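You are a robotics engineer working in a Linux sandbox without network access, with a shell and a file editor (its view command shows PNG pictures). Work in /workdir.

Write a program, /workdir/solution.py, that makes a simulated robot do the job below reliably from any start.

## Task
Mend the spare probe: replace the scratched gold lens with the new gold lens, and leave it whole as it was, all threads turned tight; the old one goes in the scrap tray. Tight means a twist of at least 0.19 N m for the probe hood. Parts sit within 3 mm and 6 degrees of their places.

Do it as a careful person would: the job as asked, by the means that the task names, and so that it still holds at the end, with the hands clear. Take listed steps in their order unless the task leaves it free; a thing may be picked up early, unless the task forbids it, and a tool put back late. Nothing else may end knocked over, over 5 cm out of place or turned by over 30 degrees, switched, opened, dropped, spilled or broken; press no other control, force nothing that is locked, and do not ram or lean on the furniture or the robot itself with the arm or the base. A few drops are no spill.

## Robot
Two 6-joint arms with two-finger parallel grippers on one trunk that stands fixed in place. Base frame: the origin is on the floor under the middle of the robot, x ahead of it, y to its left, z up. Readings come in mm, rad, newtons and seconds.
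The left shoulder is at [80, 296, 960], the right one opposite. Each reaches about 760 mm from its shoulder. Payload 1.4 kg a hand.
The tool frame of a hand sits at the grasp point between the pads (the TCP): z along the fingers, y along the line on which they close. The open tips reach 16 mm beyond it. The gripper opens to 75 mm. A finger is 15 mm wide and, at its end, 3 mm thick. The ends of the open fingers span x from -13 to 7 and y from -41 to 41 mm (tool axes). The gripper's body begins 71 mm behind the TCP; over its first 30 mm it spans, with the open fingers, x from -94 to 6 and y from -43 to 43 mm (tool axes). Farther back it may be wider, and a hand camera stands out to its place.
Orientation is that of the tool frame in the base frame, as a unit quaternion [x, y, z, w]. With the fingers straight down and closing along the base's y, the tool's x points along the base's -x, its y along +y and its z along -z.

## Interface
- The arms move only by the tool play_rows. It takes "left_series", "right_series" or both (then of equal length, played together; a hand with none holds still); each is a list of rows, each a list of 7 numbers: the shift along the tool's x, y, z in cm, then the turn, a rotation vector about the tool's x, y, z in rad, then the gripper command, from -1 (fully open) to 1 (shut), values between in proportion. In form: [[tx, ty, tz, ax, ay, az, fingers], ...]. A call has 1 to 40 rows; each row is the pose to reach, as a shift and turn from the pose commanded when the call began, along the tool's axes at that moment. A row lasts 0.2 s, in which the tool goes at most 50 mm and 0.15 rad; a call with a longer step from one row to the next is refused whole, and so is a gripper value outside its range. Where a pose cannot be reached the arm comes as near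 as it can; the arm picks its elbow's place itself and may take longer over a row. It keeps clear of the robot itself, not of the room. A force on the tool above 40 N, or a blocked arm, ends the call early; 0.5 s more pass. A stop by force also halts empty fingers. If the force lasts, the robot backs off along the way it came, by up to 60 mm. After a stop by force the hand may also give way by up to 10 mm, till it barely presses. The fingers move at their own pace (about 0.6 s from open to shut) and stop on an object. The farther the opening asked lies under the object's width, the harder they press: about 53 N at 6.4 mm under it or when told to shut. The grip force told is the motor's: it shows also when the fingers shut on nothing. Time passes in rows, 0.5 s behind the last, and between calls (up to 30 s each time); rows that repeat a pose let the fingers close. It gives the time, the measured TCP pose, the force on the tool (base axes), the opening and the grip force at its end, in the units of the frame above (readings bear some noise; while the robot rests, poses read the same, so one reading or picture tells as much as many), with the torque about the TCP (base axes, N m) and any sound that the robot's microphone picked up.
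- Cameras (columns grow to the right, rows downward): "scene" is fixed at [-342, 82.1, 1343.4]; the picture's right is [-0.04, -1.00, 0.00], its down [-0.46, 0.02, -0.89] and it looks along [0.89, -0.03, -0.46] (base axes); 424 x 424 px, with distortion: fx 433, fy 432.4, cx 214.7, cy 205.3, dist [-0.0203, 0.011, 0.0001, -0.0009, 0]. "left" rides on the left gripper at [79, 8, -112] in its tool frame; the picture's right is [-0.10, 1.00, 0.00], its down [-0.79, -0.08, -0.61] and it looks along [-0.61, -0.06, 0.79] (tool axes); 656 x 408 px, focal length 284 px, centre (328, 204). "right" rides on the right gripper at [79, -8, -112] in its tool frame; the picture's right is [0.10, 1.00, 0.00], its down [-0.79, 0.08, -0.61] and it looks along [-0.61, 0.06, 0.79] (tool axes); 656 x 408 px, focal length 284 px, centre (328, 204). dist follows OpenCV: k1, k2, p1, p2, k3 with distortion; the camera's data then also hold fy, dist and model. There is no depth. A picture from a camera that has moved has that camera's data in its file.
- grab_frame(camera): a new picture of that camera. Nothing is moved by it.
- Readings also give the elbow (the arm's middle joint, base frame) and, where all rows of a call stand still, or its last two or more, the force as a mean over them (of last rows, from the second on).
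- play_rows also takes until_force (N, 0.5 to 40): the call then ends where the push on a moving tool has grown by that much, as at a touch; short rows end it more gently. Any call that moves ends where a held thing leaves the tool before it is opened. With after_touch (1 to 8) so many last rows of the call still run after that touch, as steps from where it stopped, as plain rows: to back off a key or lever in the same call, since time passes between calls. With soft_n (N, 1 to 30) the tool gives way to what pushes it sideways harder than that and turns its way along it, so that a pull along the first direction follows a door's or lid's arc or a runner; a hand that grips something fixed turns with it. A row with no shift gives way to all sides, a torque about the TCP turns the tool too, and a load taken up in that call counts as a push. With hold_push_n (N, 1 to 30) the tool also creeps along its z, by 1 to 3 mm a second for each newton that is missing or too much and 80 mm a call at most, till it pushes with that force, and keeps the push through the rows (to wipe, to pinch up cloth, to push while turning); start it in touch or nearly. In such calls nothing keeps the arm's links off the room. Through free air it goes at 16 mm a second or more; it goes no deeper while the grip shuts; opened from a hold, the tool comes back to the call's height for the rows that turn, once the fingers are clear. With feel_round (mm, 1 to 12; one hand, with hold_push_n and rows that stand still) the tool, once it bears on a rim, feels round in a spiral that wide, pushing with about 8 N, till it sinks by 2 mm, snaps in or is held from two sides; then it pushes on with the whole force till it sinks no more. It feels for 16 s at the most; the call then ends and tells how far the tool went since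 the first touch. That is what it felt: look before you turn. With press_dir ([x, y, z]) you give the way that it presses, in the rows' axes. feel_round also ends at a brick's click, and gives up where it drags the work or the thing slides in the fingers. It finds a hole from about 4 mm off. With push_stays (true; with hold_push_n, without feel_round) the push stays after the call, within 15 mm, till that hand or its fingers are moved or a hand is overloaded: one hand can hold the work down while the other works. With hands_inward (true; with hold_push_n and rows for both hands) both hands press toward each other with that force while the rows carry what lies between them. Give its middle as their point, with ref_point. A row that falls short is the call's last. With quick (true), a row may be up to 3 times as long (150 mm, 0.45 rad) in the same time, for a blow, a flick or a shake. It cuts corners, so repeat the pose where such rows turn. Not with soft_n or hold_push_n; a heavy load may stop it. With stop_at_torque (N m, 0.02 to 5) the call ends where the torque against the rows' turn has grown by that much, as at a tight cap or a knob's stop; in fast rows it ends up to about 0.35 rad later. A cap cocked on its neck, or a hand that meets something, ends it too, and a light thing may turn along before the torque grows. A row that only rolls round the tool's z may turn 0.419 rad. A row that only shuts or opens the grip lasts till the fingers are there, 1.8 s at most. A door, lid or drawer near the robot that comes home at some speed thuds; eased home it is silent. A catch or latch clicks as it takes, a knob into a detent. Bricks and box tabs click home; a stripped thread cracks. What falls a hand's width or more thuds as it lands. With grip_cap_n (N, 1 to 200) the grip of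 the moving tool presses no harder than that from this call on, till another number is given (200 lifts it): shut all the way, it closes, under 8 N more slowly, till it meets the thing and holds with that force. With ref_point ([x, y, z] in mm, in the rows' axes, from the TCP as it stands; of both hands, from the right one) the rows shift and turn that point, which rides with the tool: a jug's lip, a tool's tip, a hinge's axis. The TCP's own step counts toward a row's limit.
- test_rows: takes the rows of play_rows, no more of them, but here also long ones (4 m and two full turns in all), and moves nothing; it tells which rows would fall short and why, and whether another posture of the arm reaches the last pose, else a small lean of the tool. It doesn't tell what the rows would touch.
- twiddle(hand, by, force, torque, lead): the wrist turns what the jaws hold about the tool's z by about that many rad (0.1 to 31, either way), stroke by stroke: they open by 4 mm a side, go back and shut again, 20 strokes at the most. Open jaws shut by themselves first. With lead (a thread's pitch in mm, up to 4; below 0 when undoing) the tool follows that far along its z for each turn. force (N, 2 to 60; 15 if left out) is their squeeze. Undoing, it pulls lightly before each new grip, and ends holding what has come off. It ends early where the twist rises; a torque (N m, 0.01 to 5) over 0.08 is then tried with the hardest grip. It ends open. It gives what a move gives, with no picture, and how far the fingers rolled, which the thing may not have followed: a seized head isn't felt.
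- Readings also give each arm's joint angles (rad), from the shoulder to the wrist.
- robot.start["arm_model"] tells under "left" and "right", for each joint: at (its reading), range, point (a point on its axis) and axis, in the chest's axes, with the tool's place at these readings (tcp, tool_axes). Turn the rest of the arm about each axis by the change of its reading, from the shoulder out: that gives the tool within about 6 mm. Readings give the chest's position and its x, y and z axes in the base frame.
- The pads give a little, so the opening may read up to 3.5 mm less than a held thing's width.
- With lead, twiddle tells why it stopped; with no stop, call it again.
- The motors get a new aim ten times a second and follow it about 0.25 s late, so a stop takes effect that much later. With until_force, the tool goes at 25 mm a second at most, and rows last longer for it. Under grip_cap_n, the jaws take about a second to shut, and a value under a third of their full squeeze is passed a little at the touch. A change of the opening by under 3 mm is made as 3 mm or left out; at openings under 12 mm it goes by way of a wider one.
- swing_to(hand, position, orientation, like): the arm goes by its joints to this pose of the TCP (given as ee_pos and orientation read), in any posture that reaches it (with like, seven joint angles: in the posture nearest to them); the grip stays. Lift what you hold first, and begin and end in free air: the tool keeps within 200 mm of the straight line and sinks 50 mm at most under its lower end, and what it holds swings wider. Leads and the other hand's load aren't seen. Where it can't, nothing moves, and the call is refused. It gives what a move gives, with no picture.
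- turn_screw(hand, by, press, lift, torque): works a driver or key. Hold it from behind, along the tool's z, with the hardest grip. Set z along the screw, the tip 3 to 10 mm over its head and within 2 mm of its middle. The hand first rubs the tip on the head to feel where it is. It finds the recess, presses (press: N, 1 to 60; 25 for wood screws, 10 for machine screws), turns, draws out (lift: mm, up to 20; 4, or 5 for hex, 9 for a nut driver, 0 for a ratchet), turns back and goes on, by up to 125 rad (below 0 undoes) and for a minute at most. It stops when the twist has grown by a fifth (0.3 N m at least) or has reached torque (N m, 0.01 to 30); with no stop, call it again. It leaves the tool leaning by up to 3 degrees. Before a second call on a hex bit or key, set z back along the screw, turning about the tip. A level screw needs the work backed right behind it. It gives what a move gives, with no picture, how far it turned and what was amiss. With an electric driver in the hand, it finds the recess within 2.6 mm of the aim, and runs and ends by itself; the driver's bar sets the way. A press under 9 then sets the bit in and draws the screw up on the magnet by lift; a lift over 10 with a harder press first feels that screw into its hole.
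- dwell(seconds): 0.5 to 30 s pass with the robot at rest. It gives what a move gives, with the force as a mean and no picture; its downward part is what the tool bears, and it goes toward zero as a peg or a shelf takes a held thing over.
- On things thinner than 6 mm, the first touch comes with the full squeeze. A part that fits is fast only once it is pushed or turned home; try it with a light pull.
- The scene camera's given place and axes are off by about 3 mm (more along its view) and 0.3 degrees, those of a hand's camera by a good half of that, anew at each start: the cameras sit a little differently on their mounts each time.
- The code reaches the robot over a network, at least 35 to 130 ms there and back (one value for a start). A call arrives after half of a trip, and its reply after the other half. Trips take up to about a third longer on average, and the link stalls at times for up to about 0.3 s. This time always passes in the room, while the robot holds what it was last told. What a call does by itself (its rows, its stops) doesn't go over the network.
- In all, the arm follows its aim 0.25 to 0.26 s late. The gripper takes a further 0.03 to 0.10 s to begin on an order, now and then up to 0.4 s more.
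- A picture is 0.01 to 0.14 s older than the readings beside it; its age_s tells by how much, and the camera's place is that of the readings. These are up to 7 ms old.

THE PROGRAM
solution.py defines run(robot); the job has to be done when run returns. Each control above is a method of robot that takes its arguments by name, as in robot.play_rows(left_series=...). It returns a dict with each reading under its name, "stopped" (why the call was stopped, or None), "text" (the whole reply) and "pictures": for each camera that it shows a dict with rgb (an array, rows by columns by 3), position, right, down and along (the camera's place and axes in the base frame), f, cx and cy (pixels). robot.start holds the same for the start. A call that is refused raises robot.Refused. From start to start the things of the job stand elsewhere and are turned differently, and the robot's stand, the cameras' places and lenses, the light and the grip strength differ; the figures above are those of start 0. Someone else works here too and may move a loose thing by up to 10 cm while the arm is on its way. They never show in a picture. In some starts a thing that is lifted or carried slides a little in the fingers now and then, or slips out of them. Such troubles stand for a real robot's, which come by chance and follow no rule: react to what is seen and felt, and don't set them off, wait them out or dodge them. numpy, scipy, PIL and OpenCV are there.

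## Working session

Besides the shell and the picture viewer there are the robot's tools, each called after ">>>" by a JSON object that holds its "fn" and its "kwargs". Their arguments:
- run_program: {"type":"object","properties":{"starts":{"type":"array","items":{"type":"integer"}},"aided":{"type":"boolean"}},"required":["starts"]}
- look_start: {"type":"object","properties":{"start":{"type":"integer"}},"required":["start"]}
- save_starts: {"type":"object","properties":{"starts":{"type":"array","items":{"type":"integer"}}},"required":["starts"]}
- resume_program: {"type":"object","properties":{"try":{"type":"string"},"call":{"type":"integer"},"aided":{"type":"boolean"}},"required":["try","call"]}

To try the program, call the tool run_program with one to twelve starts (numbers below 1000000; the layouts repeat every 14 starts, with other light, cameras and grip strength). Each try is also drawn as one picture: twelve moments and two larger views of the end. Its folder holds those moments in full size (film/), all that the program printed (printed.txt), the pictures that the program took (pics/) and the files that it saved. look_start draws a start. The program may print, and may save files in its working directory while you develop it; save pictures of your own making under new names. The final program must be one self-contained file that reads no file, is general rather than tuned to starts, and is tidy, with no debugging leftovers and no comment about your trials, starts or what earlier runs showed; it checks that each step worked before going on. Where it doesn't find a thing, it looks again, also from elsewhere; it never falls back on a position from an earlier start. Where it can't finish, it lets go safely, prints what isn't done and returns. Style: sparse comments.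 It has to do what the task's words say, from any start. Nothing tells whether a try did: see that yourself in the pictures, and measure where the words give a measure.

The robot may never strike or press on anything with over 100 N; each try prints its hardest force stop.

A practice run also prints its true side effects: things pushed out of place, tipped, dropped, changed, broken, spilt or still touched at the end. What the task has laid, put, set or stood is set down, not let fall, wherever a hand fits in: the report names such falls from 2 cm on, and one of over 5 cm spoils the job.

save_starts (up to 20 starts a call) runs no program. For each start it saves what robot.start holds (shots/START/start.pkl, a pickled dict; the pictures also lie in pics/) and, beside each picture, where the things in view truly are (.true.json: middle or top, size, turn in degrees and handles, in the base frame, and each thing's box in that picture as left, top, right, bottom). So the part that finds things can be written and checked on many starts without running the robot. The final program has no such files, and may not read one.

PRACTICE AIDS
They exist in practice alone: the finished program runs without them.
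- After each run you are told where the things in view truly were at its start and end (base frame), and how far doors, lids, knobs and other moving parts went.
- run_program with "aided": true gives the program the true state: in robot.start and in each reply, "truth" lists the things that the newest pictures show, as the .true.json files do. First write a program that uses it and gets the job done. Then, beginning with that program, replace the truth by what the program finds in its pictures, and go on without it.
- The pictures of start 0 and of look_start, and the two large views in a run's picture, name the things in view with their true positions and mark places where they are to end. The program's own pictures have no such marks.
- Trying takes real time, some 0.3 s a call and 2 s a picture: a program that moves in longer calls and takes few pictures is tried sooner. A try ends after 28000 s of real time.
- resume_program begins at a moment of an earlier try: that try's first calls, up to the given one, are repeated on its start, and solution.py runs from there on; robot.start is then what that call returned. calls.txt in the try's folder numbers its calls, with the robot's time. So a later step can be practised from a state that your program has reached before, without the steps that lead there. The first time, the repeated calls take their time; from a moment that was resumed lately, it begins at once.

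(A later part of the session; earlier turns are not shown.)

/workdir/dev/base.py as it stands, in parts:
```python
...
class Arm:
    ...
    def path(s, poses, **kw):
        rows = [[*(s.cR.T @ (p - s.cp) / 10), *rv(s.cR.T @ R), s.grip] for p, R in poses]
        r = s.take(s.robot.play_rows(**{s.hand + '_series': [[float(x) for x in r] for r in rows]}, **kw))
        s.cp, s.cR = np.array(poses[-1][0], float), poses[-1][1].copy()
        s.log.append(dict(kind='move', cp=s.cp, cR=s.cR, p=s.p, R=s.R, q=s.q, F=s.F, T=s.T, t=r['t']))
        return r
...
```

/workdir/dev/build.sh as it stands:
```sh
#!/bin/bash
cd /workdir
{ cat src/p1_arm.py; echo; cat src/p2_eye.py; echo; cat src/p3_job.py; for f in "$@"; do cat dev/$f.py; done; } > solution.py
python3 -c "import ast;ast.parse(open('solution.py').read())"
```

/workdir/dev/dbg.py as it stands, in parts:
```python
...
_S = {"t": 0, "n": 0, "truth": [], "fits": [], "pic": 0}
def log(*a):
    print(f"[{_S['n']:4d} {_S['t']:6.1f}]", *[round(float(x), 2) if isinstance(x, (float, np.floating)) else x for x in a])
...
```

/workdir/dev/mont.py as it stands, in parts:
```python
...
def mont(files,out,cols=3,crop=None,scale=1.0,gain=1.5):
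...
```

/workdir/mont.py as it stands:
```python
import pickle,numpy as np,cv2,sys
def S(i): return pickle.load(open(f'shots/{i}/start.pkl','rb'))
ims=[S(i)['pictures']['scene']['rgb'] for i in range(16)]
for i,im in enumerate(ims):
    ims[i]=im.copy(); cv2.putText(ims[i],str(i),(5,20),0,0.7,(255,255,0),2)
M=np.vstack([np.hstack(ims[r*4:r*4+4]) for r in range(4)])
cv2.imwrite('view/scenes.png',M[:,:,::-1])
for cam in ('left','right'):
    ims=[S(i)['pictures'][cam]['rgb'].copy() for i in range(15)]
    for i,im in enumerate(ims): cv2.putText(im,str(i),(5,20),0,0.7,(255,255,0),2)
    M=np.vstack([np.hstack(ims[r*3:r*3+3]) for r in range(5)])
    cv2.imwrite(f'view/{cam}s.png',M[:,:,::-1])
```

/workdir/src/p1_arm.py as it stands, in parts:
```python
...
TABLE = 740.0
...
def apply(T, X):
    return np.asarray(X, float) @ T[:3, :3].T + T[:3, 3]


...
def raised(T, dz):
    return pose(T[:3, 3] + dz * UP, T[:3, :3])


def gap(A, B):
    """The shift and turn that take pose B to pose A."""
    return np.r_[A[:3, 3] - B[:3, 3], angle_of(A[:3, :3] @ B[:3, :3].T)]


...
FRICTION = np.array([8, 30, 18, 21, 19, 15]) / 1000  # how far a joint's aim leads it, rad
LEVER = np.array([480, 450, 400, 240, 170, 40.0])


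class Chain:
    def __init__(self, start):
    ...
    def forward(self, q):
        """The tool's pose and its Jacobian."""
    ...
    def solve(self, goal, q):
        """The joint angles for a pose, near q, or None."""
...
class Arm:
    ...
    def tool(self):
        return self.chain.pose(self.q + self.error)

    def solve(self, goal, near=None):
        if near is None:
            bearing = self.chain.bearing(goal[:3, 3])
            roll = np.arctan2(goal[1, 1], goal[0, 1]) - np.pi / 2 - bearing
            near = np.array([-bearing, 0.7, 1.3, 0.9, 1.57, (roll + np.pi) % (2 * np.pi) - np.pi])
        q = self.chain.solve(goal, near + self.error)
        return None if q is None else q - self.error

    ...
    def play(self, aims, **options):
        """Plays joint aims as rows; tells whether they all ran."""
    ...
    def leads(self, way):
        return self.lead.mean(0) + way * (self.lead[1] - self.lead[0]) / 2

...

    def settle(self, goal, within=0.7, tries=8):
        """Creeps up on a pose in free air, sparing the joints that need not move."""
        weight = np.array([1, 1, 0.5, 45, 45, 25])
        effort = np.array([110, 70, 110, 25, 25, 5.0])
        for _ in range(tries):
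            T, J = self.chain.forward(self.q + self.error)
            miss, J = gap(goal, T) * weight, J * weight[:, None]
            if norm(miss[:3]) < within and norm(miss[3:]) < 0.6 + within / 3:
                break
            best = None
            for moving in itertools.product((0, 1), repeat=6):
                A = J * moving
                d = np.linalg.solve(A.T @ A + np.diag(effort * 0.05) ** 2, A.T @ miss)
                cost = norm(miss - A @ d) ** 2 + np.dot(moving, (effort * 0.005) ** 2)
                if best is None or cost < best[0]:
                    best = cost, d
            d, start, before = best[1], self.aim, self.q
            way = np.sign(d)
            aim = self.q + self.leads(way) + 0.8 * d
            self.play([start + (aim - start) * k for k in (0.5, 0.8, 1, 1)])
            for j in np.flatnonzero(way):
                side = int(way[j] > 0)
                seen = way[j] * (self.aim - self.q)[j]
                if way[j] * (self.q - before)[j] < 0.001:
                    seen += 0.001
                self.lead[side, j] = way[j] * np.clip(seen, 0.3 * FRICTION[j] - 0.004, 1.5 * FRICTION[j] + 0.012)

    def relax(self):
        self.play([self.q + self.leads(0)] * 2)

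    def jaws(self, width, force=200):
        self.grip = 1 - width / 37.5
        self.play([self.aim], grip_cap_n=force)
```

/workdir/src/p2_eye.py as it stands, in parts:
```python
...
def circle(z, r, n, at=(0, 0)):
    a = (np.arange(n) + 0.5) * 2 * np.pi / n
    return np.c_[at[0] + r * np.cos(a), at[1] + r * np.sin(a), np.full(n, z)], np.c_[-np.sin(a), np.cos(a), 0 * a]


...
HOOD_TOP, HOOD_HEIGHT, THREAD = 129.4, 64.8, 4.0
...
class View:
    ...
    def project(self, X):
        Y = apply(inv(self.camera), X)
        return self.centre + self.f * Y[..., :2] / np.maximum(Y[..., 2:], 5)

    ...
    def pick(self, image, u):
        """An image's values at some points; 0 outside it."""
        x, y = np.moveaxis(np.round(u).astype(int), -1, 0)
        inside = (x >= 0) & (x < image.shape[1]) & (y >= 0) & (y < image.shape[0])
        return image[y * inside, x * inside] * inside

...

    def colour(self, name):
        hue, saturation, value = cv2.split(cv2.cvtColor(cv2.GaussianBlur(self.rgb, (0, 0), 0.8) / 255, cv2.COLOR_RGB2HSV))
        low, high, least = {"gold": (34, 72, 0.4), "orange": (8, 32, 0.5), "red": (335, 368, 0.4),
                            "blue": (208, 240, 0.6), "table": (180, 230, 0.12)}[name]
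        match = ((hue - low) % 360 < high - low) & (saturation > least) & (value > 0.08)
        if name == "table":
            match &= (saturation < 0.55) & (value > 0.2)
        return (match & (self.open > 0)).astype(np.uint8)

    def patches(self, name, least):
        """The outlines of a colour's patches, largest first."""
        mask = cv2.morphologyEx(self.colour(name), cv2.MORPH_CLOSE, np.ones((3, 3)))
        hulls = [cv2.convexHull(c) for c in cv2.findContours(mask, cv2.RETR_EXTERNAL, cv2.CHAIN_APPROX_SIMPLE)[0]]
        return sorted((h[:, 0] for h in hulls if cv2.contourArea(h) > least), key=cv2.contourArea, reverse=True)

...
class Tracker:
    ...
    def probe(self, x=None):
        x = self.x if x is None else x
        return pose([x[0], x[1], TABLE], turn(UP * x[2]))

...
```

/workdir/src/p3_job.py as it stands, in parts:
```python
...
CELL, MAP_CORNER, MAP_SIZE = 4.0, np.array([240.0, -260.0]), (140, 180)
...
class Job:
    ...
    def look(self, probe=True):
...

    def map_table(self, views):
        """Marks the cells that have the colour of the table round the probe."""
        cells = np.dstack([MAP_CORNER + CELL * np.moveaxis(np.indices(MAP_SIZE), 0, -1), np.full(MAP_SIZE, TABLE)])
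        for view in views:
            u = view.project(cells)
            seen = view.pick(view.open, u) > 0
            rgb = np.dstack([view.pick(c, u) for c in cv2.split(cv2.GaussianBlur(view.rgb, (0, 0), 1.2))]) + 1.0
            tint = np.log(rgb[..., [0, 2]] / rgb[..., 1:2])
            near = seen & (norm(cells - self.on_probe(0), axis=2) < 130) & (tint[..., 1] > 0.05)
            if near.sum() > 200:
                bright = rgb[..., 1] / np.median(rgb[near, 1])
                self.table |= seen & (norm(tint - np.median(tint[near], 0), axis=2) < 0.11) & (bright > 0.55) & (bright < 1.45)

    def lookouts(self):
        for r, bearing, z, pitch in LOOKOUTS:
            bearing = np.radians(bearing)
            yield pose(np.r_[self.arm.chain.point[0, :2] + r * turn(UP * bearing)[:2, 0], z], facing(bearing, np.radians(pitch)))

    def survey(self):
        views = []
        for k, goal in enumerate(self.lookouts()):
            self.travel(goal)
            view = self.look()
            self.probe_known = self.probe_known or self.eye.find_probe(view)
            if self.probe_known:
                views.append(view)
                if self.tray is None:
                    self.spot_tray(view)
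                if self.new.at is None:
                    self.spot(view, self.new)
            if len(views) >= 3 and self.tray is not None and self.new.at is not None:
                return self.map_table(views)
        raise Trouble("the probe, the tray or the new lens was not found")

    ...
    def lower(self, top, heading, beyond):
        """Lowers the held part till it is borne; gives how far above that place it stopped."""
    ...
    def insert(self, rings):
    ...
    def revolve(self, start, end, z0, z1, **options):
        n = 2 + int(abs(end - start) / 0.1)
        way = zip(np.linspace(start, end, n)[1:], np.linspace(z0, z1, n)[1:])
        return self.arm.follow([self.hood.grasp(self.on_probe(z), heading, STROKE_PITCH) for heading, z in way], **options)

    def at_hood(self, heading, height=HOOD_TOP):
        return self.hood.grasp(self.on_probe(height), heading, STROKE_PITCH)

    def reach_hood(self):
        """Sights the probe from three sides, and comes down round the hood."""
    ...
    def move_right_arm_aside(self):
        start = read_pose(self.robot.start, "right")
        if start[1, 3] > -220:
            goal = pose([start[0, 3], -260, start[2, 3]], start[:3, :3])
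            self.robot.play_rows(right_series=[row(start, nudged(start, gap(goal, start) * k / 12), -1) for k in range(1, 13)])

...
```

View /workdir/view/m.png

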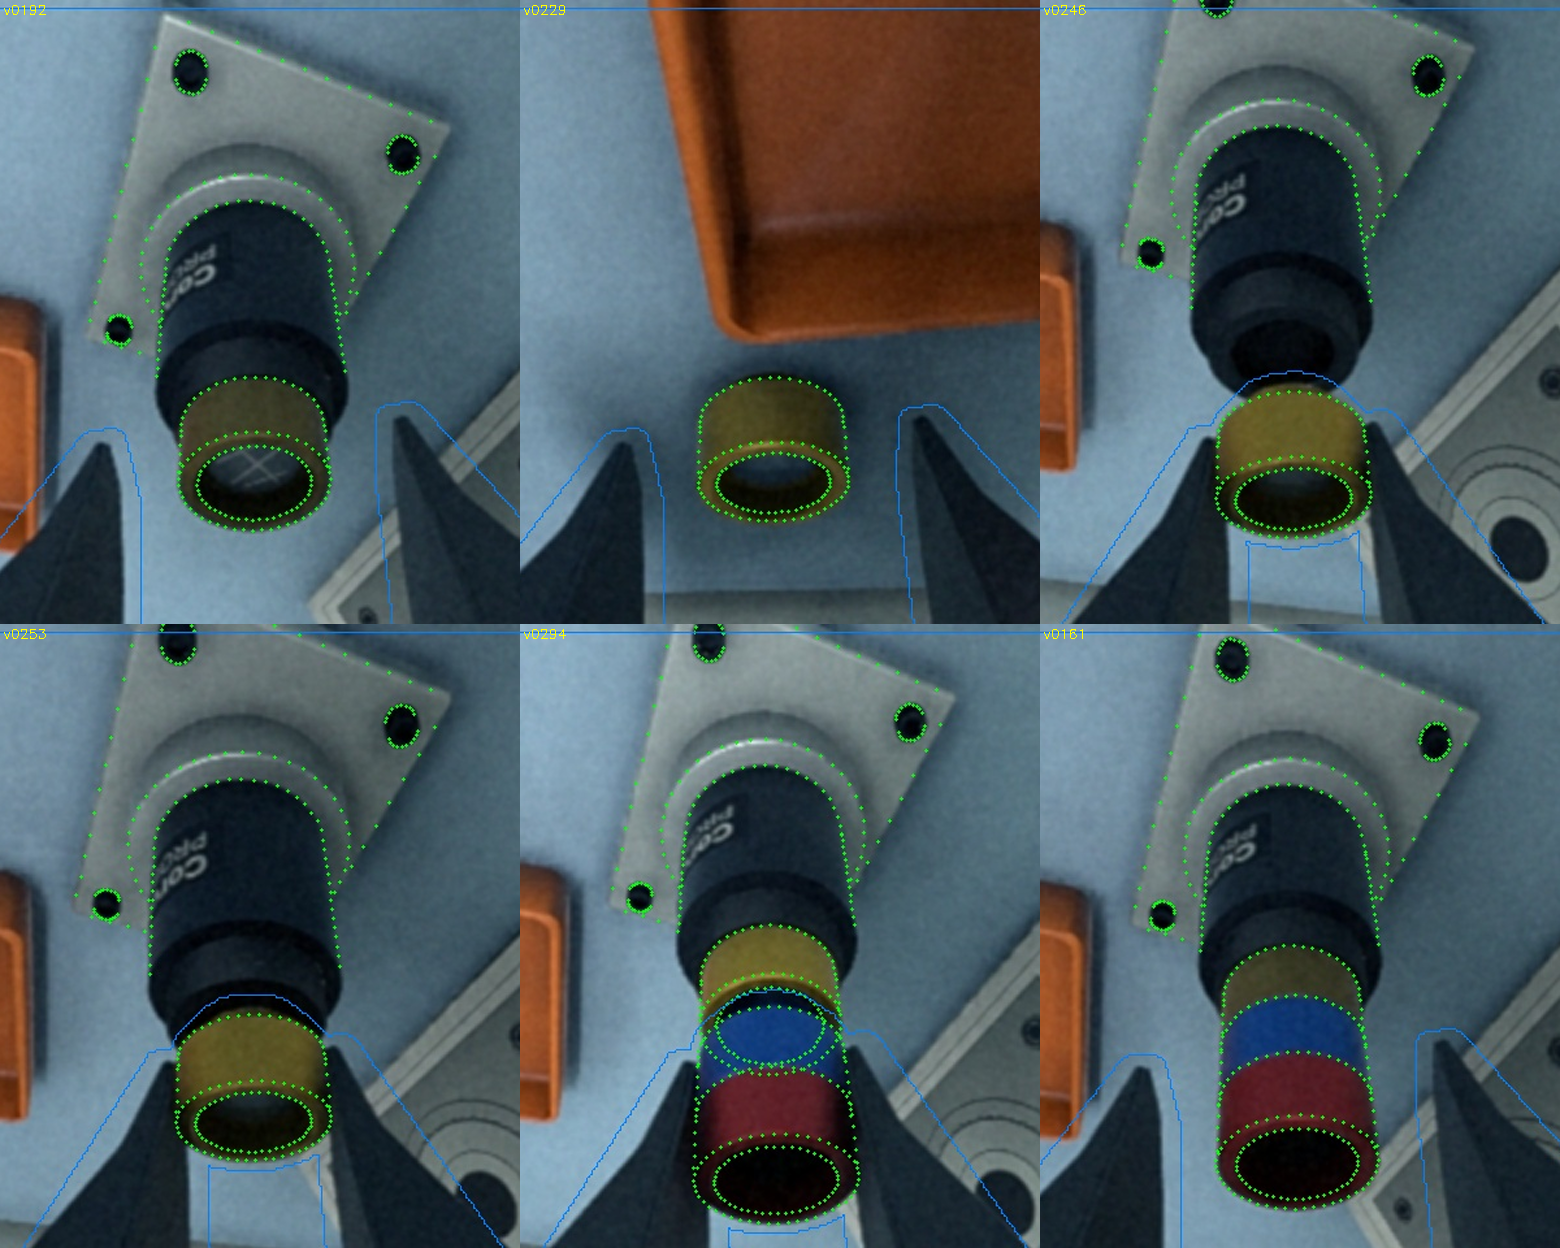

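```bash
cd /workdir && python3 dev/mont.py runs/012_start13/v0004.jpg runs/012_start13/v0007.jpg runs/012_start13/v0010.jpg runs/012_start13/v0013.jpg runs/012_start13/v0016.jpg runs/012_start13/map.png runs/012_start1/map.png runs/012_start2/map.png runs/012_start3/map.png -c 3 -s 0.45 -g 1
```

```text
(no output)
```

View /workdir/view/m.png

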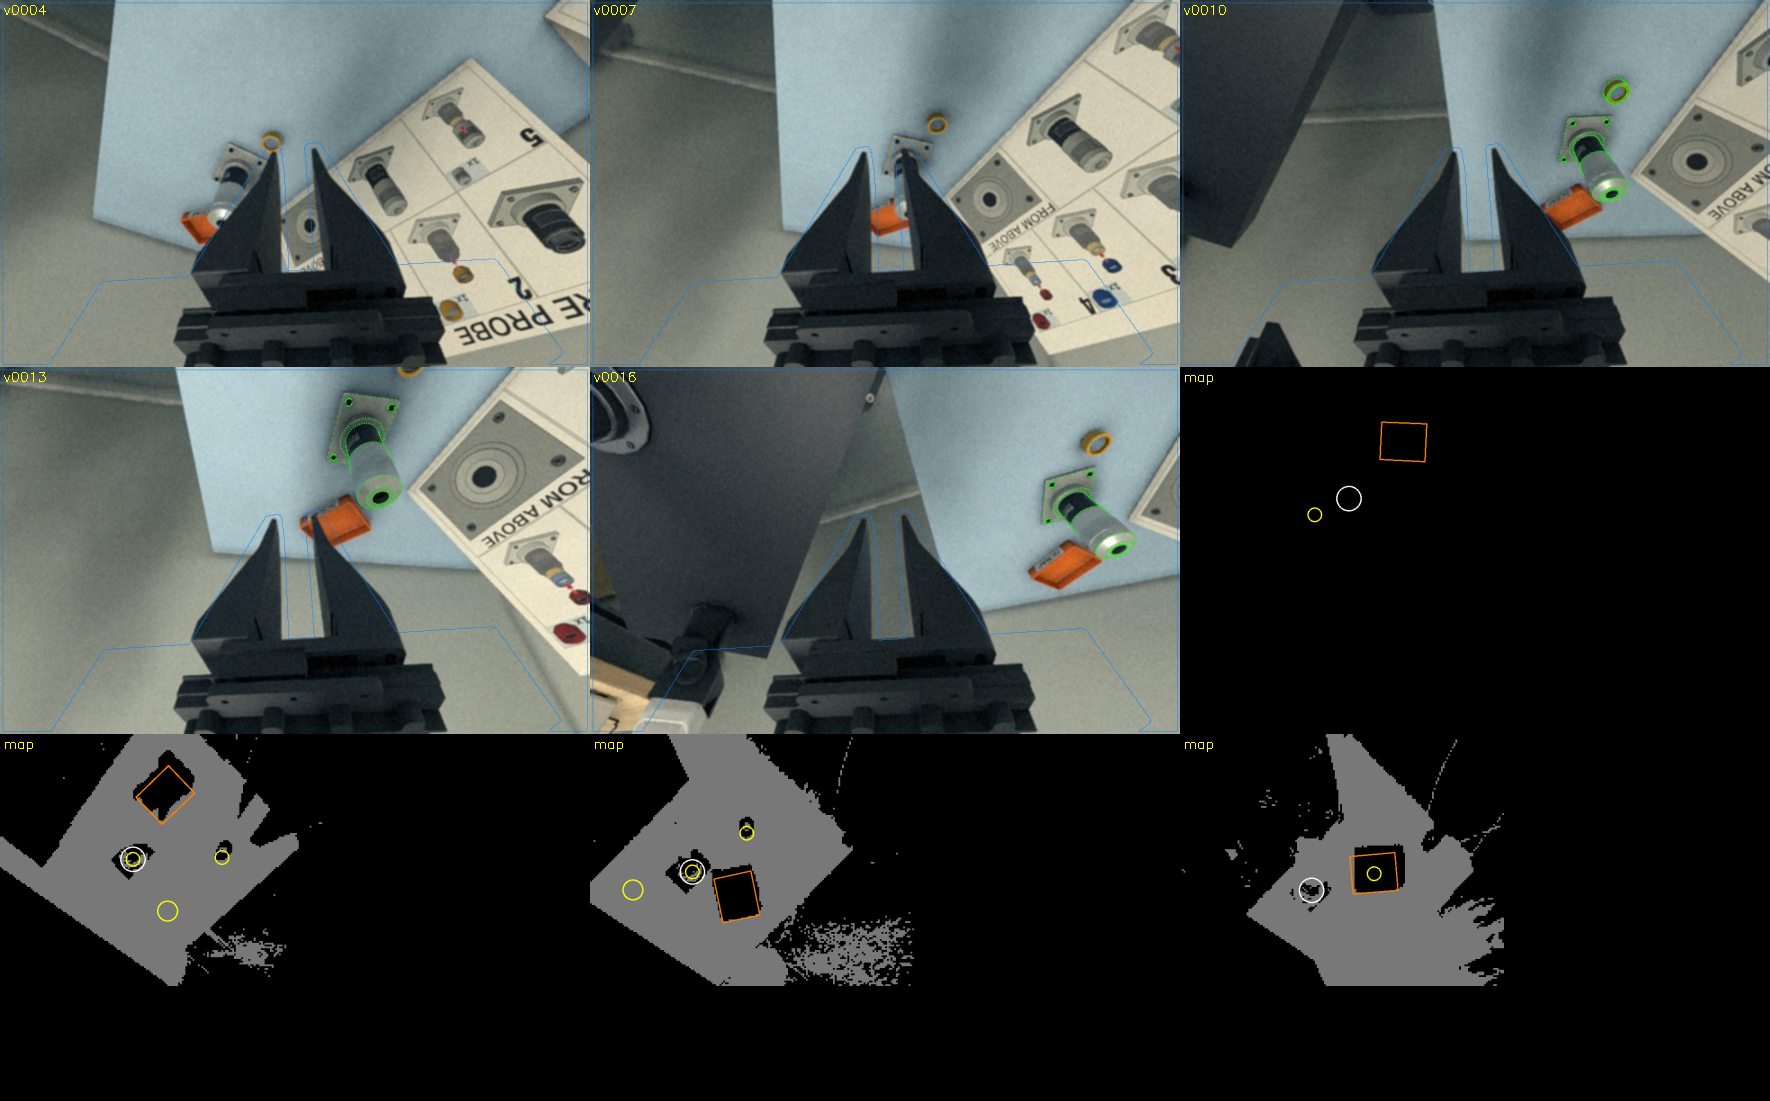

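```bash
cd /workdir && python3 dev/mont.py $(for i in 0 1 2 3 4 5 6 7 8 9 10 11 12 13 14 15 16 17 18 19; do echo shots/$i/pics/000_left.png; done) -c 5 -s 0.55 -g 1.3; ls runs/012_start3/pics | head -20
```

```text
000_left.json
000_left.png
000_right.json
000_right.png
000_scene.json
000_scene.png
004_left.json
004_left.png
007_left.json
007_left.png
010_left.json
010_left.png
013_left.json
013_left.png
017_left.json
017_left.png
022_left.json
022_left.png
026_left.json
026_left.png
```

View /workdir/view/m.png

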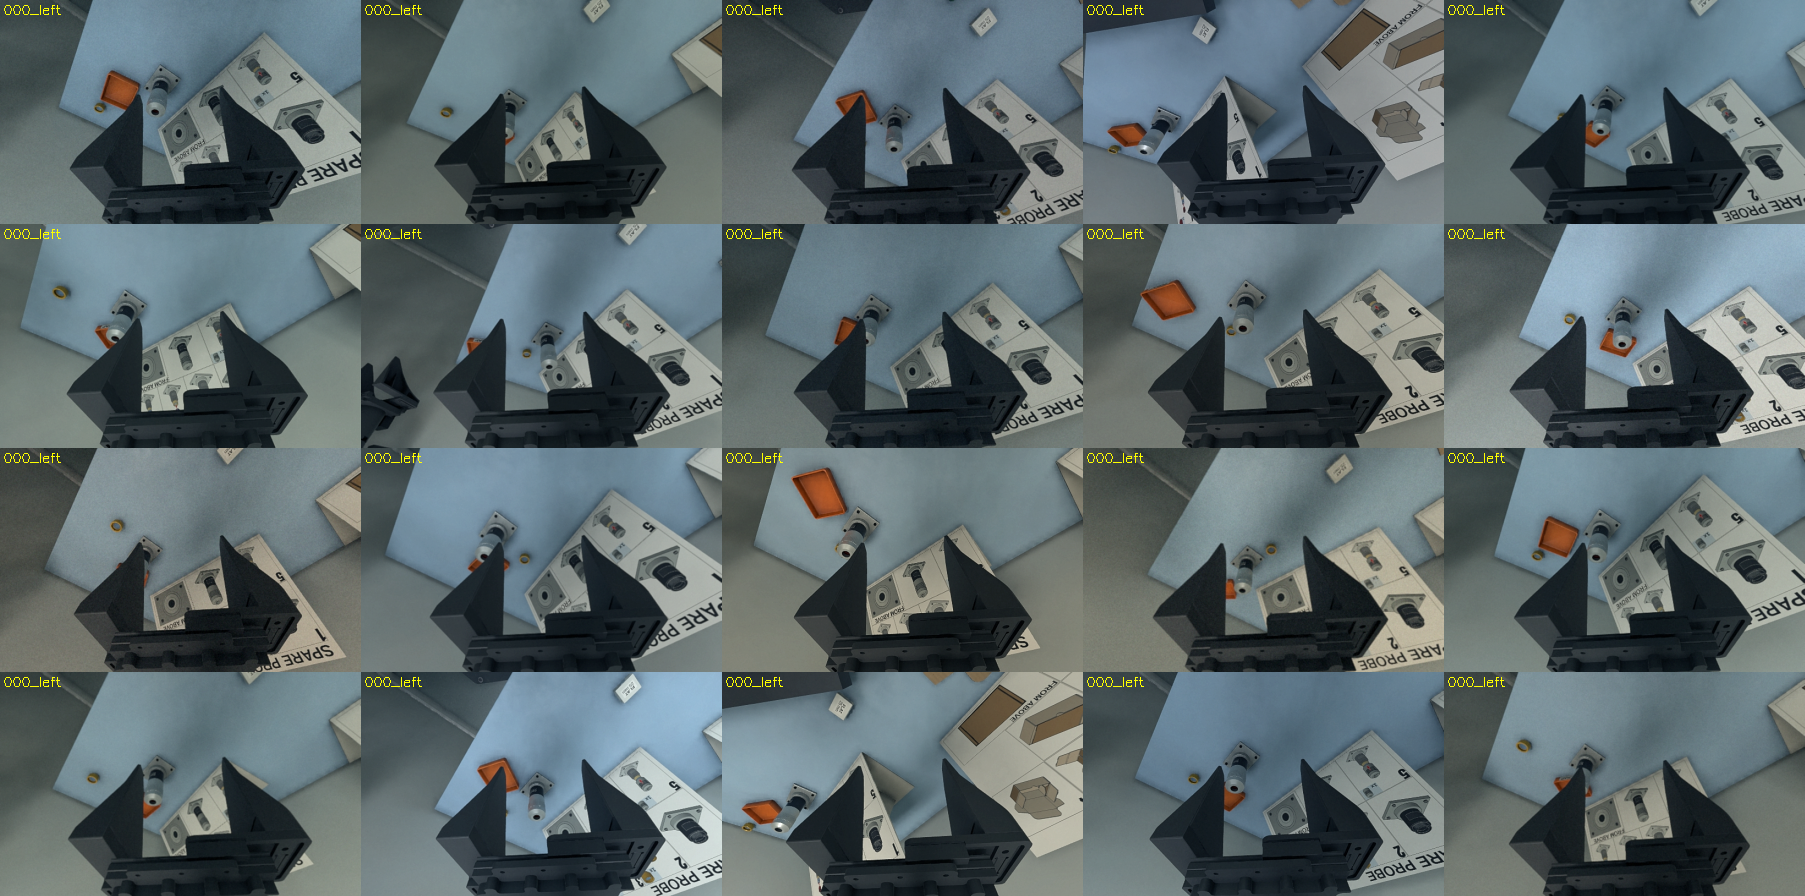

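```bash
cd /workdir && cat > dev/t_table.py <<'EOF'
import cv2,numpy as np,sys,glob
sys.path.insert(0,'/workdir/dev'); from mont import mont
ims=[];ims2=[]
files=[f'shots/{i}/pics/000_left.png' for i in (0,3,9,10,12,13,18)]+[f'runs/012_start{s}/pics/{k}_left.png' for s,k in ((3,'004'),(3,'007'),(3,'010'),(1,'007'),(2,'010'))]
for f in files:
    rgb=cv2.imread(f)
    if rgb is None: print(f); continue
    rgb=rgb[...,::-1].astype(np.float32)
    L=np.log(cv2.GaussianBlur(rgb,(0,0),1.6)+4)
    g=np.sqrt(sum(cv2.Sobel(L,-1,*d)**2 for d in ((1,0),(0,1))).max(2))/8
    b=cv2.GaussianBlur(L[...,2]-L[...,0],(0,0),1.5)
    ims.append(cv2.applyColorMap(np.clip(g*255/0.04,0,255).astype(np.uint8),cv2.COLORMAP_JET))
    ims2.append(cv2.applyColorMap(np.clip((b-np.percentile(b,90)+.45)*255/0.6,0,255).astype(np.uint8),cv2.COLORMAP_JET))
mont(ims+ims2,'view/m.png',6,scale=.47,gain=1)
EOF
python3 dev/t_table.py
```

```text
runs/012_start2/pics/010_left.png[ WARN:0@0.376] global loadsave.cpp:275 findDecoder imread_('runs/012_start2/pics/010_left.png'): can't open/read file: check file path/integrity
```

View /workdir/view/m.png

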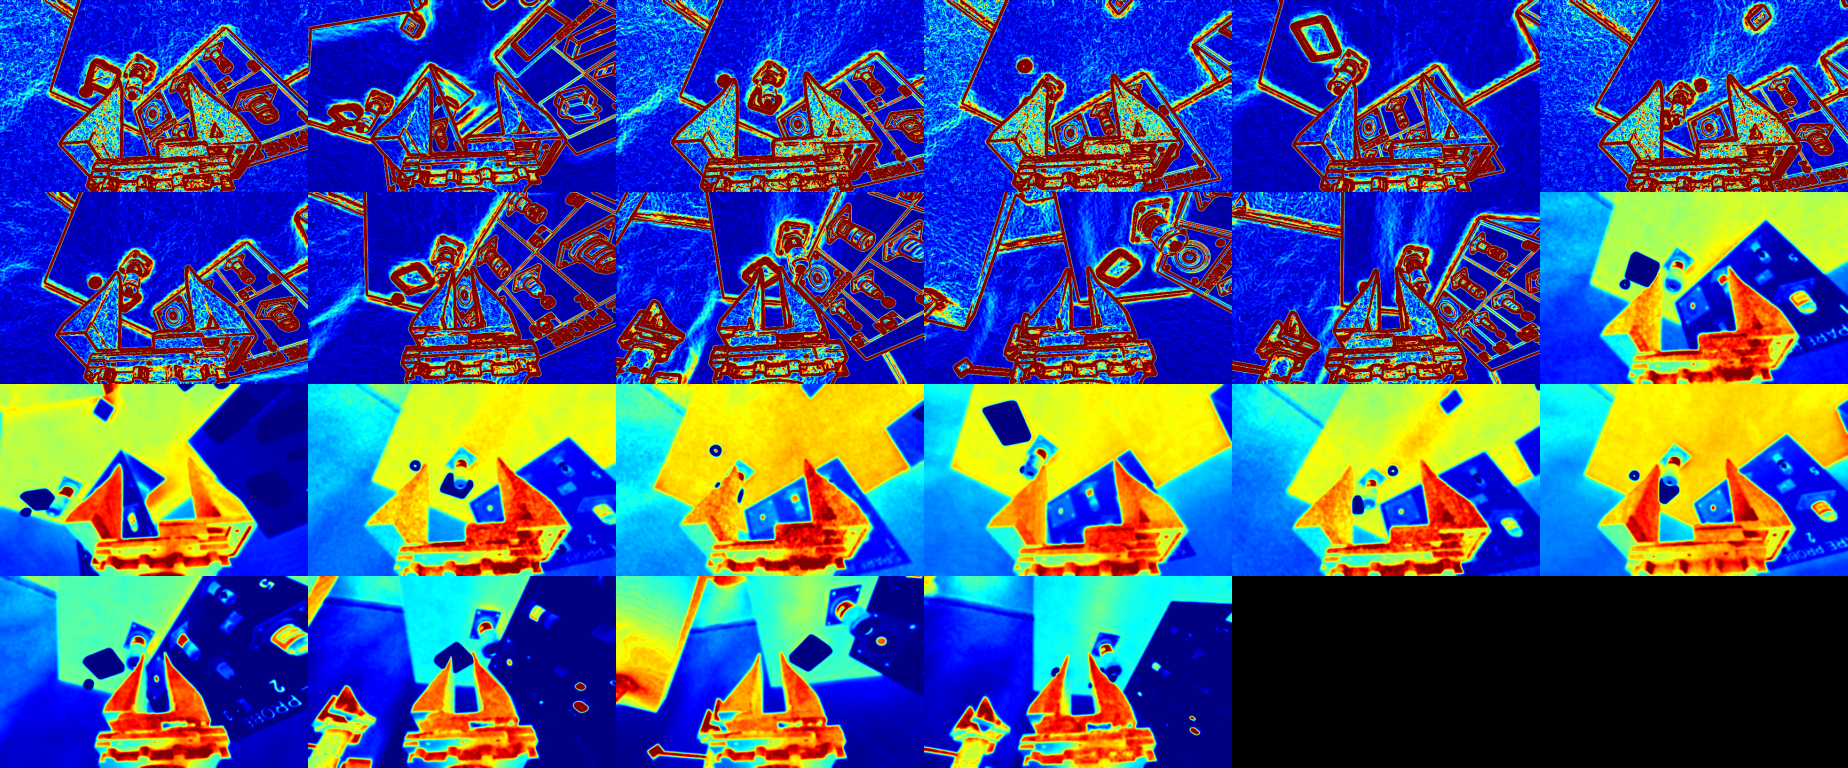

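```bash
cd /workdir && python3 - <<'EOF'
s=open('src/p1_arm.py').read()
a=s.index("    def settle(self"); b=s.index("    def relax(self")
s=s[:a]+'''    def creep(self, goal):
        """Takes one small step toward a pose with as few joints as will do, and learns their friction."""
        T, J = self.chain.forward(self.q + self.error)
        miss, J = gap(goal, T) * CARE, J * CARE[:, None]
        best = None
        for moving in itertools.product((0, 1), repeat=6):
            A = J * moving
            d = np.linalg.solve(A.T @ A + np.diag(EFFORT * 0.05) ** 2, A.T @ miss)
            cost = norm(miss - A @ d) ** 2 + np.dot(moving, (EFFORT * 0.005) ** 2)
            if best is None or cost < best[0]:
                best = cost, d
        d, start, before = best[1], self.aim, self.q
        way = np.sign(d)
        aim = self.q + self.leads(way) + 0.8 * d
        self.play([start + (aim - start) * k for k in (0.5, 0.8, 1, 1, 1)])
        for j in np.flatnonzero(way):
            seen = way[j] * (self.aim - self.q)[j] + 0.001 * (way[j] * (self.q - before)[j] < 0.001)
            self.lead[int(way[j] > 0), j] = way[j] * np.clip(seen, 0.3 * FRICTION[j] - 0.004, 1.5 * FRICTION[j] + 0.02)

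    def settle(self, goal, within=0.7, tries=8):
        for _ in range(tries):
            miss = gap(goal, self.tool) * CARE
            if norm(miss[:3]) < within and norm(miss[3:]) < 0.6 + within / 3:
                return
            self.creep(goal)

    def glide(self, goal, step, push=4.5):
        """Creeps straight up or down to a pose; False where something holds the tool back."""
        way, short, lead = np.sign(goal[2, 3] - self.tool[2, 3]), 0.0, self.lead.copy()
        while (left := way * (goal[2, 3] - self.tool[2, 3])) > 0.7:
            ask, z = min(step, max(left, 1.2)), self.tool[2, 3]
            self.creep(raised(goal, way * (ask - left)))
            short = max(0.0, short + 0.65 * ask - way * (self.tool[2, 3] - z))
            log("glide", gap(self.tool, goal)[:3], short)
            if short == 0:
                lead = self.lead.copy()
            if short > push:
                self.lead = lead
                return False
        return True

'''+s[b:]
s=s.replace('''LEVER = np.array([480, 450, 400, 240, 170, 40.0])
''','''LEVER = np.array([480, 450, 400, 240, 170, 40.0])
EFFORT = np.array([110, 70, 110, 25, 25, 5.0])
CARE = np.array([1, 1, 0.5, 45, 45, 25])
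''')
open('src/p1_arm.py','w').write(s)

s=open('src/p3_job.py').read()
a=s.index("    def map_table(self"); b=s.index("    def lookouts(self")
s=s[:a]+'''    def map_table(self, view):
        cells = np.dstack([MAP_CORNER + CELL * np.moveaxis(np.indices(MAP_SIZE), 0, -1), np.full(MAP_SIZE, TABLE)])
        around = view.project(apply(self.eye.probe(), np.vstack([circle(0, r, 40)[0] for r in (70, 90)])))
        self.table |= view.pick(view.bare_top(around), view.project(cells))

'''+s[b:]
s=s.replace("                return self.map_table(views)\n","                for view in views:\n                    self.map_table(view)\n                return\n")
open('src/p3_job.py','w').write(s)

s=open('src/p2_eye.py').read()
a=s.index("    def colour(self"); b=s.index("    def patches(self")
s=s[:a]+'''    def bare_top(self, u):
        """The even, bluish region on which most of these points lie."""
        light = np.log(cv2.GaussianBlur(self.rgb, (0, 0), 1.5) + 4)
        slope = np.hypot(cv2.Sobel(light, -1, 1, 0), cv2.Sobel(light, -1, 0, 1)).max(2) / 8
        blue = cv2.GaussianBlur(light[..., 2] - light[..., 0], (0, 0), 1.5)
        even = ((slope < 0.028) & (self.open > 0)).astype(np.uint8)
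        u = u[self.pick(even, u) > 0]
        if len(u) < 10:
            return 0 * even
        even &= np.abs(blue - np.percentile(self.pick(blue, u), 65)) < 0.09
        labels = cv2.connectedComponents(cv2.morphologyEx(even, cv2.MORPH_OPEN, np.ones((3, 3))), connectivity=4)[1]
        votes = np.bincount(self.pick(labels, u))
        return np.isin(labels, 1 + np.flatnonzero(votes[1:] >= 6)).astype(np.uint8)

    def colour(self, name):
        hue, saturation, value = cv2.split(cv2.cvtColor(cv2.GaussianBlur(self.rgb, (0, 0), 0.8) / 255, cv2.COLOR_RGB2HSV))
        low, high, least = {"gold": (34, 72, 0.4), "orange": (8, 32, 0.5), "red": (335, 368, 0.4), "blue": (208, 240, 0.6)}[name]
        return (((hue - low) % 360 < high - low) & (saturation > least) & (value > 0.08) & (self.open > 0)).astype(np.uint8)

'''+s[b:]
open('src/p2_eye.py','w').write(s)
EOF
cat > dev/e1.py <<'EOF'
def _work(self):
    arm = self.arm
    self.move_right_arm_aside(); arm.jaws(20); self.survey()
    h = self.reach_hood()
    self.revolve(h, h + 0.3, HOOD_TOP, HOOD_TOP); h += 0.3
    self.look()
    arm.settle(self.at_hood(h), 0.8); arm.relax(); arm.jaws(0, 40)
    def head(): return np.arctan2(arm.tool[1, 1], arm.tool[0, 1]) - np.pi / 2
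    def rep(tag):
        r = _S["rep"]; M = np.array(r["left_ft_torque"])
        log(tag, "head", round(head() - h, 3), "lag", 1000 * (arm.aim - arm.q), "M", [round(x, 2) for x in M], "Mtool", round(float(M @ arm.reading[:3, 2]), 3), "F", np.array(r["left_ft_force"]), "w", arm.width, r["left_grasp_force"], [l for l in r["text"].split("\n") if "sound" in l.lower() or "crack" in l.lower()])
    def turn_by(steps, d):
        for k in range(steps):
            goal = arm.solve(self.at_hood(head() + np.sign(d) * 0.03), arm.q)
            way = np.clip((goal - arm.q) * LEVER, -1, 1)
            aim = goal + arm.leads(way)
            aim[5] = arm.aim[5] + d
            arm.play([aim] * 3)
            rep("turn")
    turn_by(22, 0.02)
    self.look()
    turn_by(75, -0.02)
    self.look()
    arm.relax(); arm.jaws(62); self.look()
Job.work = _work
EOF
dev/build.sh dbg e1
```

```text
(no output)
```

>>> {"fn": "run_program", "kwargs": {"starts": [3,13], "aided": true}}

```text
start 3: the program ran to its end; ended at 183 s after 139 calls; force stops 0; side effects: none; picture: runs/013_start3/film.png
truly, at the start (base frame, mm): gold lens middle [543.0, -96.0, 750.0], turned 157.0 degrees; probe hood middle [442.0, 159.0, 837.0], turned -45.0 degrees; scrap tray top [482.0, 16.0, 743.0], turned 92.0 degrees; optical flat case middle [202.0, 385.0, 749.0], turned -47.0 degrees; brown mailer right lid wing middle [151.0, 592.0, 741.0], turned to 0.0 degrees (shut 90.0, open 0.0); brown mailer right back ear middle [99.0, 525.0, 741.0], turned to 0.0 degrees (shut 90.0, open 0.0); brown mailer right outer wall middle [48.0, 461.0, 741.0], turned to -0.0 degrees (shut 90.0, open 0.0); brown mailer lid middle [81.0, 661.0, 741.0], turned to -0.0 degrees (shut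 90.0, open 0.0); scrap tray middle [482.0, 16.0, 752.0], turned 92.0 degrees; brown mailer back wall middle [23.0, 603.0, 741.0], turned to -0.0 degrees (shut 90.0, open 0.0); brown mailer tuck flap middle [136.0, 716.0, 741.0], turned to -0.0 degrees (shut 90.0, open 0.0); leaflet middle [237.0, 817.0, 873.0], turned -45.0 degrees; brown mailer middle [-35.0, 544.0, 741.0], turned -45.0 degrees; leaflet middle [528.0, 306.0, 873.0], turned -47.0 degrees
truly, at the end (base frame, mm): gold lens middle [543.0, -96.0, 750.0], turned 157.0 degrees; red stop ring middle [442.0, 159.0, 849.0], turned -45.0 degrees; probe hood middle [442.0, 159.0, 837.0], turned -45.0 degrees; scrap tray top [482.0, 16.0, 743.0], turned 92.0 degrees; leaflet middle [528.0, 306.0, 873.0], turned -47.0 degrees; scrap tray middle [482.0, 16.0, 752.0], turned 92.0 degrees
truly, parts that move: brown mailer right lid wing turns from 90 (shut) to 0 (open) degrees: 0 at the start, 0 to 0 on the way, 0 at the end; brown mailer right back ear turns from 90 (shut) to 0 (open) degrees: 0 at the start, 0 to 0 on the way, 0 at the end; brown mailer right outer wall turns from 90 (shut) to 0 (open) degrees: -0 at the start, -0 to -0 on the way, -0 at the end; brown mailer lid turns from 90 (shut) to 0 (open) degrees: -0 at the start, -0 to -0 on the way, -0 at the end; brown mailer back wall turns from 90 (shut) to 0 (open) degrees: -0 at the start, -0 to -0 on the way, -0 at the end; brown mailer tuck flap turns from 90 (shut) to 0 (open) degrees: -0 at the start, -0 to -0 on the way, -0 at the end

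[ 123  165.8] turn head -0.79 lag [ -6.1  25.2 -22.8  27.4 -19.8 -46.6] M [np.float64(0.04), np.float64(-0.07), np.float64(0.34)] Mtool -0.31 F [-3.8  0.4 -0.3] w 43.3 32.9 []
[ 124  167.2] turn head -0.83 lag [  2.5  15.6 -23.5  30.3 -15.9 -36.5] M [np.float64(0.06), np.float64(-0.04), np.float64(0.31)] Mtool -0.28 F [-3.7  0.7 -0.5] w 43.2 32.3 []
[ 125  168.4] turn head -0.84 lag [ -6.6  21.2 -16.7  25.9 -20.9 -40.6] M [np.float64(0.06), np.float64(-0.18), np.float64(0.26)] Mtool -0.2 F [-3.8  1.  -0.4] w 43.1 32.1 []
[ 126  169.6] turn head -0.87 lag [  1.7 -31.4  -0.1  24.5 -15.9 -29.6] M [np.float64(0.0), np.float64(-0.04), np.float64(0.21)] Mtool -0.19 F [ 2.8 -1.  -2.5] w 43.0 31.1 []
[ 127  170.8] turn head -0.89 lag [ -6.8  23.8 -21.1  29.8 -19.1 -23.7] M [np.float64(0.06), np.float64(-0.05), np.float64(0.17)] Mtool -0.14 F [-2.2 -0.4 -0.1] w 42.9 31.0 []
[ 128  172.1] turn head -0.93 lag [ -0.5   0.2 -22.9  29.  -19.1 -15.6] M [np.float64(-0.02), np.float64(0.03), np.float64(0.07)] Mtool -0.08 F [-2.5  0.4 -3. ] w 42.7 29.8 []
[ 129  173.3] turn head -0.94 lag [ -7.2  26.8 -25.   30.8 -23.4 -17.6] M [np.float64(-0.01), np.float64(-0.06), np.float64(0.07)] Mtool -0.06 F [-3.3  0.9  0.5] w 42.5 32.7 []
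[ 130  174.5] turn head -0.96 lag [ -0.9  26.7 -24.3  28.7 -24.4 -22.6] M [np.float64(-0.01), np.float64(-0.05), np.float64(0.13)] Mtool -0.12 F [-3.9  1.4 -0.5] w 42.4 32.5 []
[ 131  175.7] turn head -0.97 lag [ -7.4  22.7 -17.9  22.9 -26.4 -28.6] M [np.float64(0.07), np.float64(-0.11), np.float64(0.2)] Mtool -0.16 F [-3.6  0.6 -0.6] w 42.4 32.1 []
[ 132  176.9] turn head -0.98 lag [ -1.2 -21.1 -10.9  24.9 -25.8 -39.6] M [np.float64(-0.04), np.float64(-0.03), np.float64(0.25)] Mtool -0.24 F [ 0.1 -0.1 -4.2] w 42.4 31.2 []
[ 133  178.2] turn head -0.99 lag [ -6.4  20.8 -20.4  24.2 -25.9 -48.7] M [np.float64(0.03), np.float64(-0.07), np.float64(0.39)] Mtool -0.36 F [-2.8  0.3  0.1] w 42.2 31.8 []
[ 134  179.4] turn head -1.0 lag [  2.   -5.7 -20.5  23.7 -25.5 -60.6] M [np.float64(-0.05), np.float64(-0.01), np.float64(0.46)] Mtool -0.45 F [-2.   1.3 -2.4] w 42.2 31.5 []
[ 135  180.6] turn head -1.0 lag [ -5.1  16.  -21.1  25.5 -23.3 -71.7] M [np.float64(0.06), np.float64(-0.16), np.float64(0.6)] Mtool -0.53 F [-3.3 -0.2  0.4] w 42.2 31.4 []
[ 136  180.6] look 12 ['0.85'] probe [451.8 167.4] off [-11.8  -4.4   4.3 -30.6  15.2 -44.9]
[ 139  182.8] look 13 ['0.82'] probe [451.8 167.3] off [-14.6  -3.9   3.2 -30.2  14.8 -46.2]
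[ 139  182.8] end cpu 2.07

start 13: the program ran to its end; ended at 184 s after 139 calls; force stops 0; side effects: none; picture: runs/013_start13/film.png
truly, at the start (base frame, mm): gold lens middle [468.0, 166.0, 750.0], turned -168.0 degrees; probe hood middle [513.0, 89.0, 837.0], turned -45.0 degrees; scrap tray top [634.0, -20.0, 743.0], turned -91.0 degrees; sphere case middle [201.0, 244.0, 752.0], turned -47.0 degrees; optical flat case middle [272.0, 315.0, 749.0], turned -47.0 degrees; leaflet middle [611.0, 332.0, 873.0], turned -57.0 degrees
truly, at the end (base frame, mm): gold lens middle [468.0, 166.0, 750.0], turned -168.0 degrees; red stop ring middle [513.0, 89.0, 849.0], turned -45.0 degrees; probe hood middle [513.0, 89.0, 837.0], turned -45.0 degrees; scrap tray top [634.0, -20.0, 743.0], turned -91.0 degrees; scrap tray middle [634.0, -20.0, 752.0], turned -91.0 degrees; leaflet middle [611.0, 332.0, 873.0], turned -57.0 degrees; optical flat case middle [272.0, 315.0, 749.0], turned -47.0 degrees
truly, parts that move: brown mailer right lid wing turns from 90 (shut) to 0 (open) degrees: 0 at the start, 0 to 0 on the way, 0 at the end
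  166.1] turn head -0.8 lag [ -6.5 -20.9   3.8  26.5 -20.  -34.6] M [np.float64(0.1), np.float64(-0.08), np.float64(0.2)] Mtool -0.15 F [ 2.3 -1.7 -0.4] w 42.9 33.3 []
[ 124  167.4] turn head -0.84 lag [  0.8  30.1 -13.2  29.5 -15.  -22.7] M [np.float64(0.0), np.float64(-0.08), np.float64(0.07)] Mtool -0.05 F [-3.7  1.5  0.4] w 42.8 32.1 []
[ 125  168.6] turn head -0.86 lag [ -7.5  22.   -3.9  18.7 -16.3 -14.6] M [np.float64(0.09), np.float64(-0.1), np.float64(0.11)] Mtool -0.07 F [-6.2  1.8 -0.4] w 42.4 31.1 []
[ 126  170.4] turn head -0.89 lag [ -1.5 -44.3  18.2  22.8 -11.9 -15.7] M [np.float64(0.09), np.float64(-0.02), np.float64(0.1)] Mtool -0.08 F [ 6.6 -3.1 -1.3] w 42.1 34.4 []
[ 127  171.6] turn head -0.89 lag [ -6.8 -16.    9.4  32.7 -15.9 -33.7] M [np.float64(0.11), np.float64(-0.08), np.float64(0.24)] Mtool -0.19 F [ 1.7 -2.4 -0.9] w 42.1 33.9 []
[ 128  172.8] turn head -0.9 lag [  0.5  -1.    9.8  31.3  -5.8 -46.6] M [np.float64(-0.07), np.float64(0.03), np.float64(0.37)] Mtool -0.37 F [ 0.3 -0.8 -0.3] w 42.1 33.3 []
[ 129  174.1] turn head -0.91 lag [ -6.9 -14.7   1.7  33.8 -13.4 -54.6] M [np.float64(0.11), np.float64(-0.09), np.float64(0.42)] Mtool -0.36 F [-1.  -1.8 -2.2] w 42.1 33.5 []
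[ 130  175.3] turn head -0.92 lag [  0.3  21.1  -7.4  35.4  -5.8 -67.6] M [np.float64(0.03), np.float64(0.03), np.float64(0.58)] Mtool -0.56 F [-1.4 -0.5  1.9] w 42.1 33.7 []
[ 131  176.5] turn head -0.92 lag [ -7.2   9.9 -18.2  38.2  -7.9 -77.7] M [np.float64(0.09), np.float64(-0.09), np.float64(0.65)] Mtool -0.58 F [-4.1 -0.4 -0.3] w 42.1 33.6 []
[ 132  177.8] turn head -0.94 lag [  0.9  24.4 -21.   37.8  -1.3 -86.6] M [np.float64(0.05), np.float64(-0.08), np.float64(0.73)] Mtool -0.67 F [-5.1  0.2  0.7] w 42.0 32.9 []
[ 133  179.0] turn head -0.95 lag [ -7.8  28.  -15.9  34.2  -4.9 -94.7] M [np.float64(0.13), np.float64(-0.12), np.float64(0.85)] Mtool -0.76 F [-6.9 -0.4  0.6] w 42.1 33.3 []
[ 134  180.2] turn head -0.96 lag [  -1.4  -20.9   -1.1   35.8   -2.  -105.6] M [np.float64(0.05), np.float64(-0.09), np.float64(0.92)] Mtool -0.85 F [-0.2 -2.5 -1.5] w 42.1 33.4 []
[ 135  181.4] turn head -0.96 lag [  -6.    18.4   -4.    39.7   -4.1 -117.6] M [np.float64(0.05), np.float64(-0.05), np.float64(0.95)] Mtool -0.89 F [-1.8 -1.5  1.4] w 42.1 33.6 []
[ 136  181.4] look 12 ['0.82'] probe [507.9  82.9] off [  2.5  -8.5  17.7   2.8 -10.9  41.4]
[ 139  183.6] look 13 ['0.80'] probe [507.8  82.9] off [  2.2  -7.3  17.3   3.4 -10.5  37.8]
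[ 139  183.6] end cpu 2.04
```

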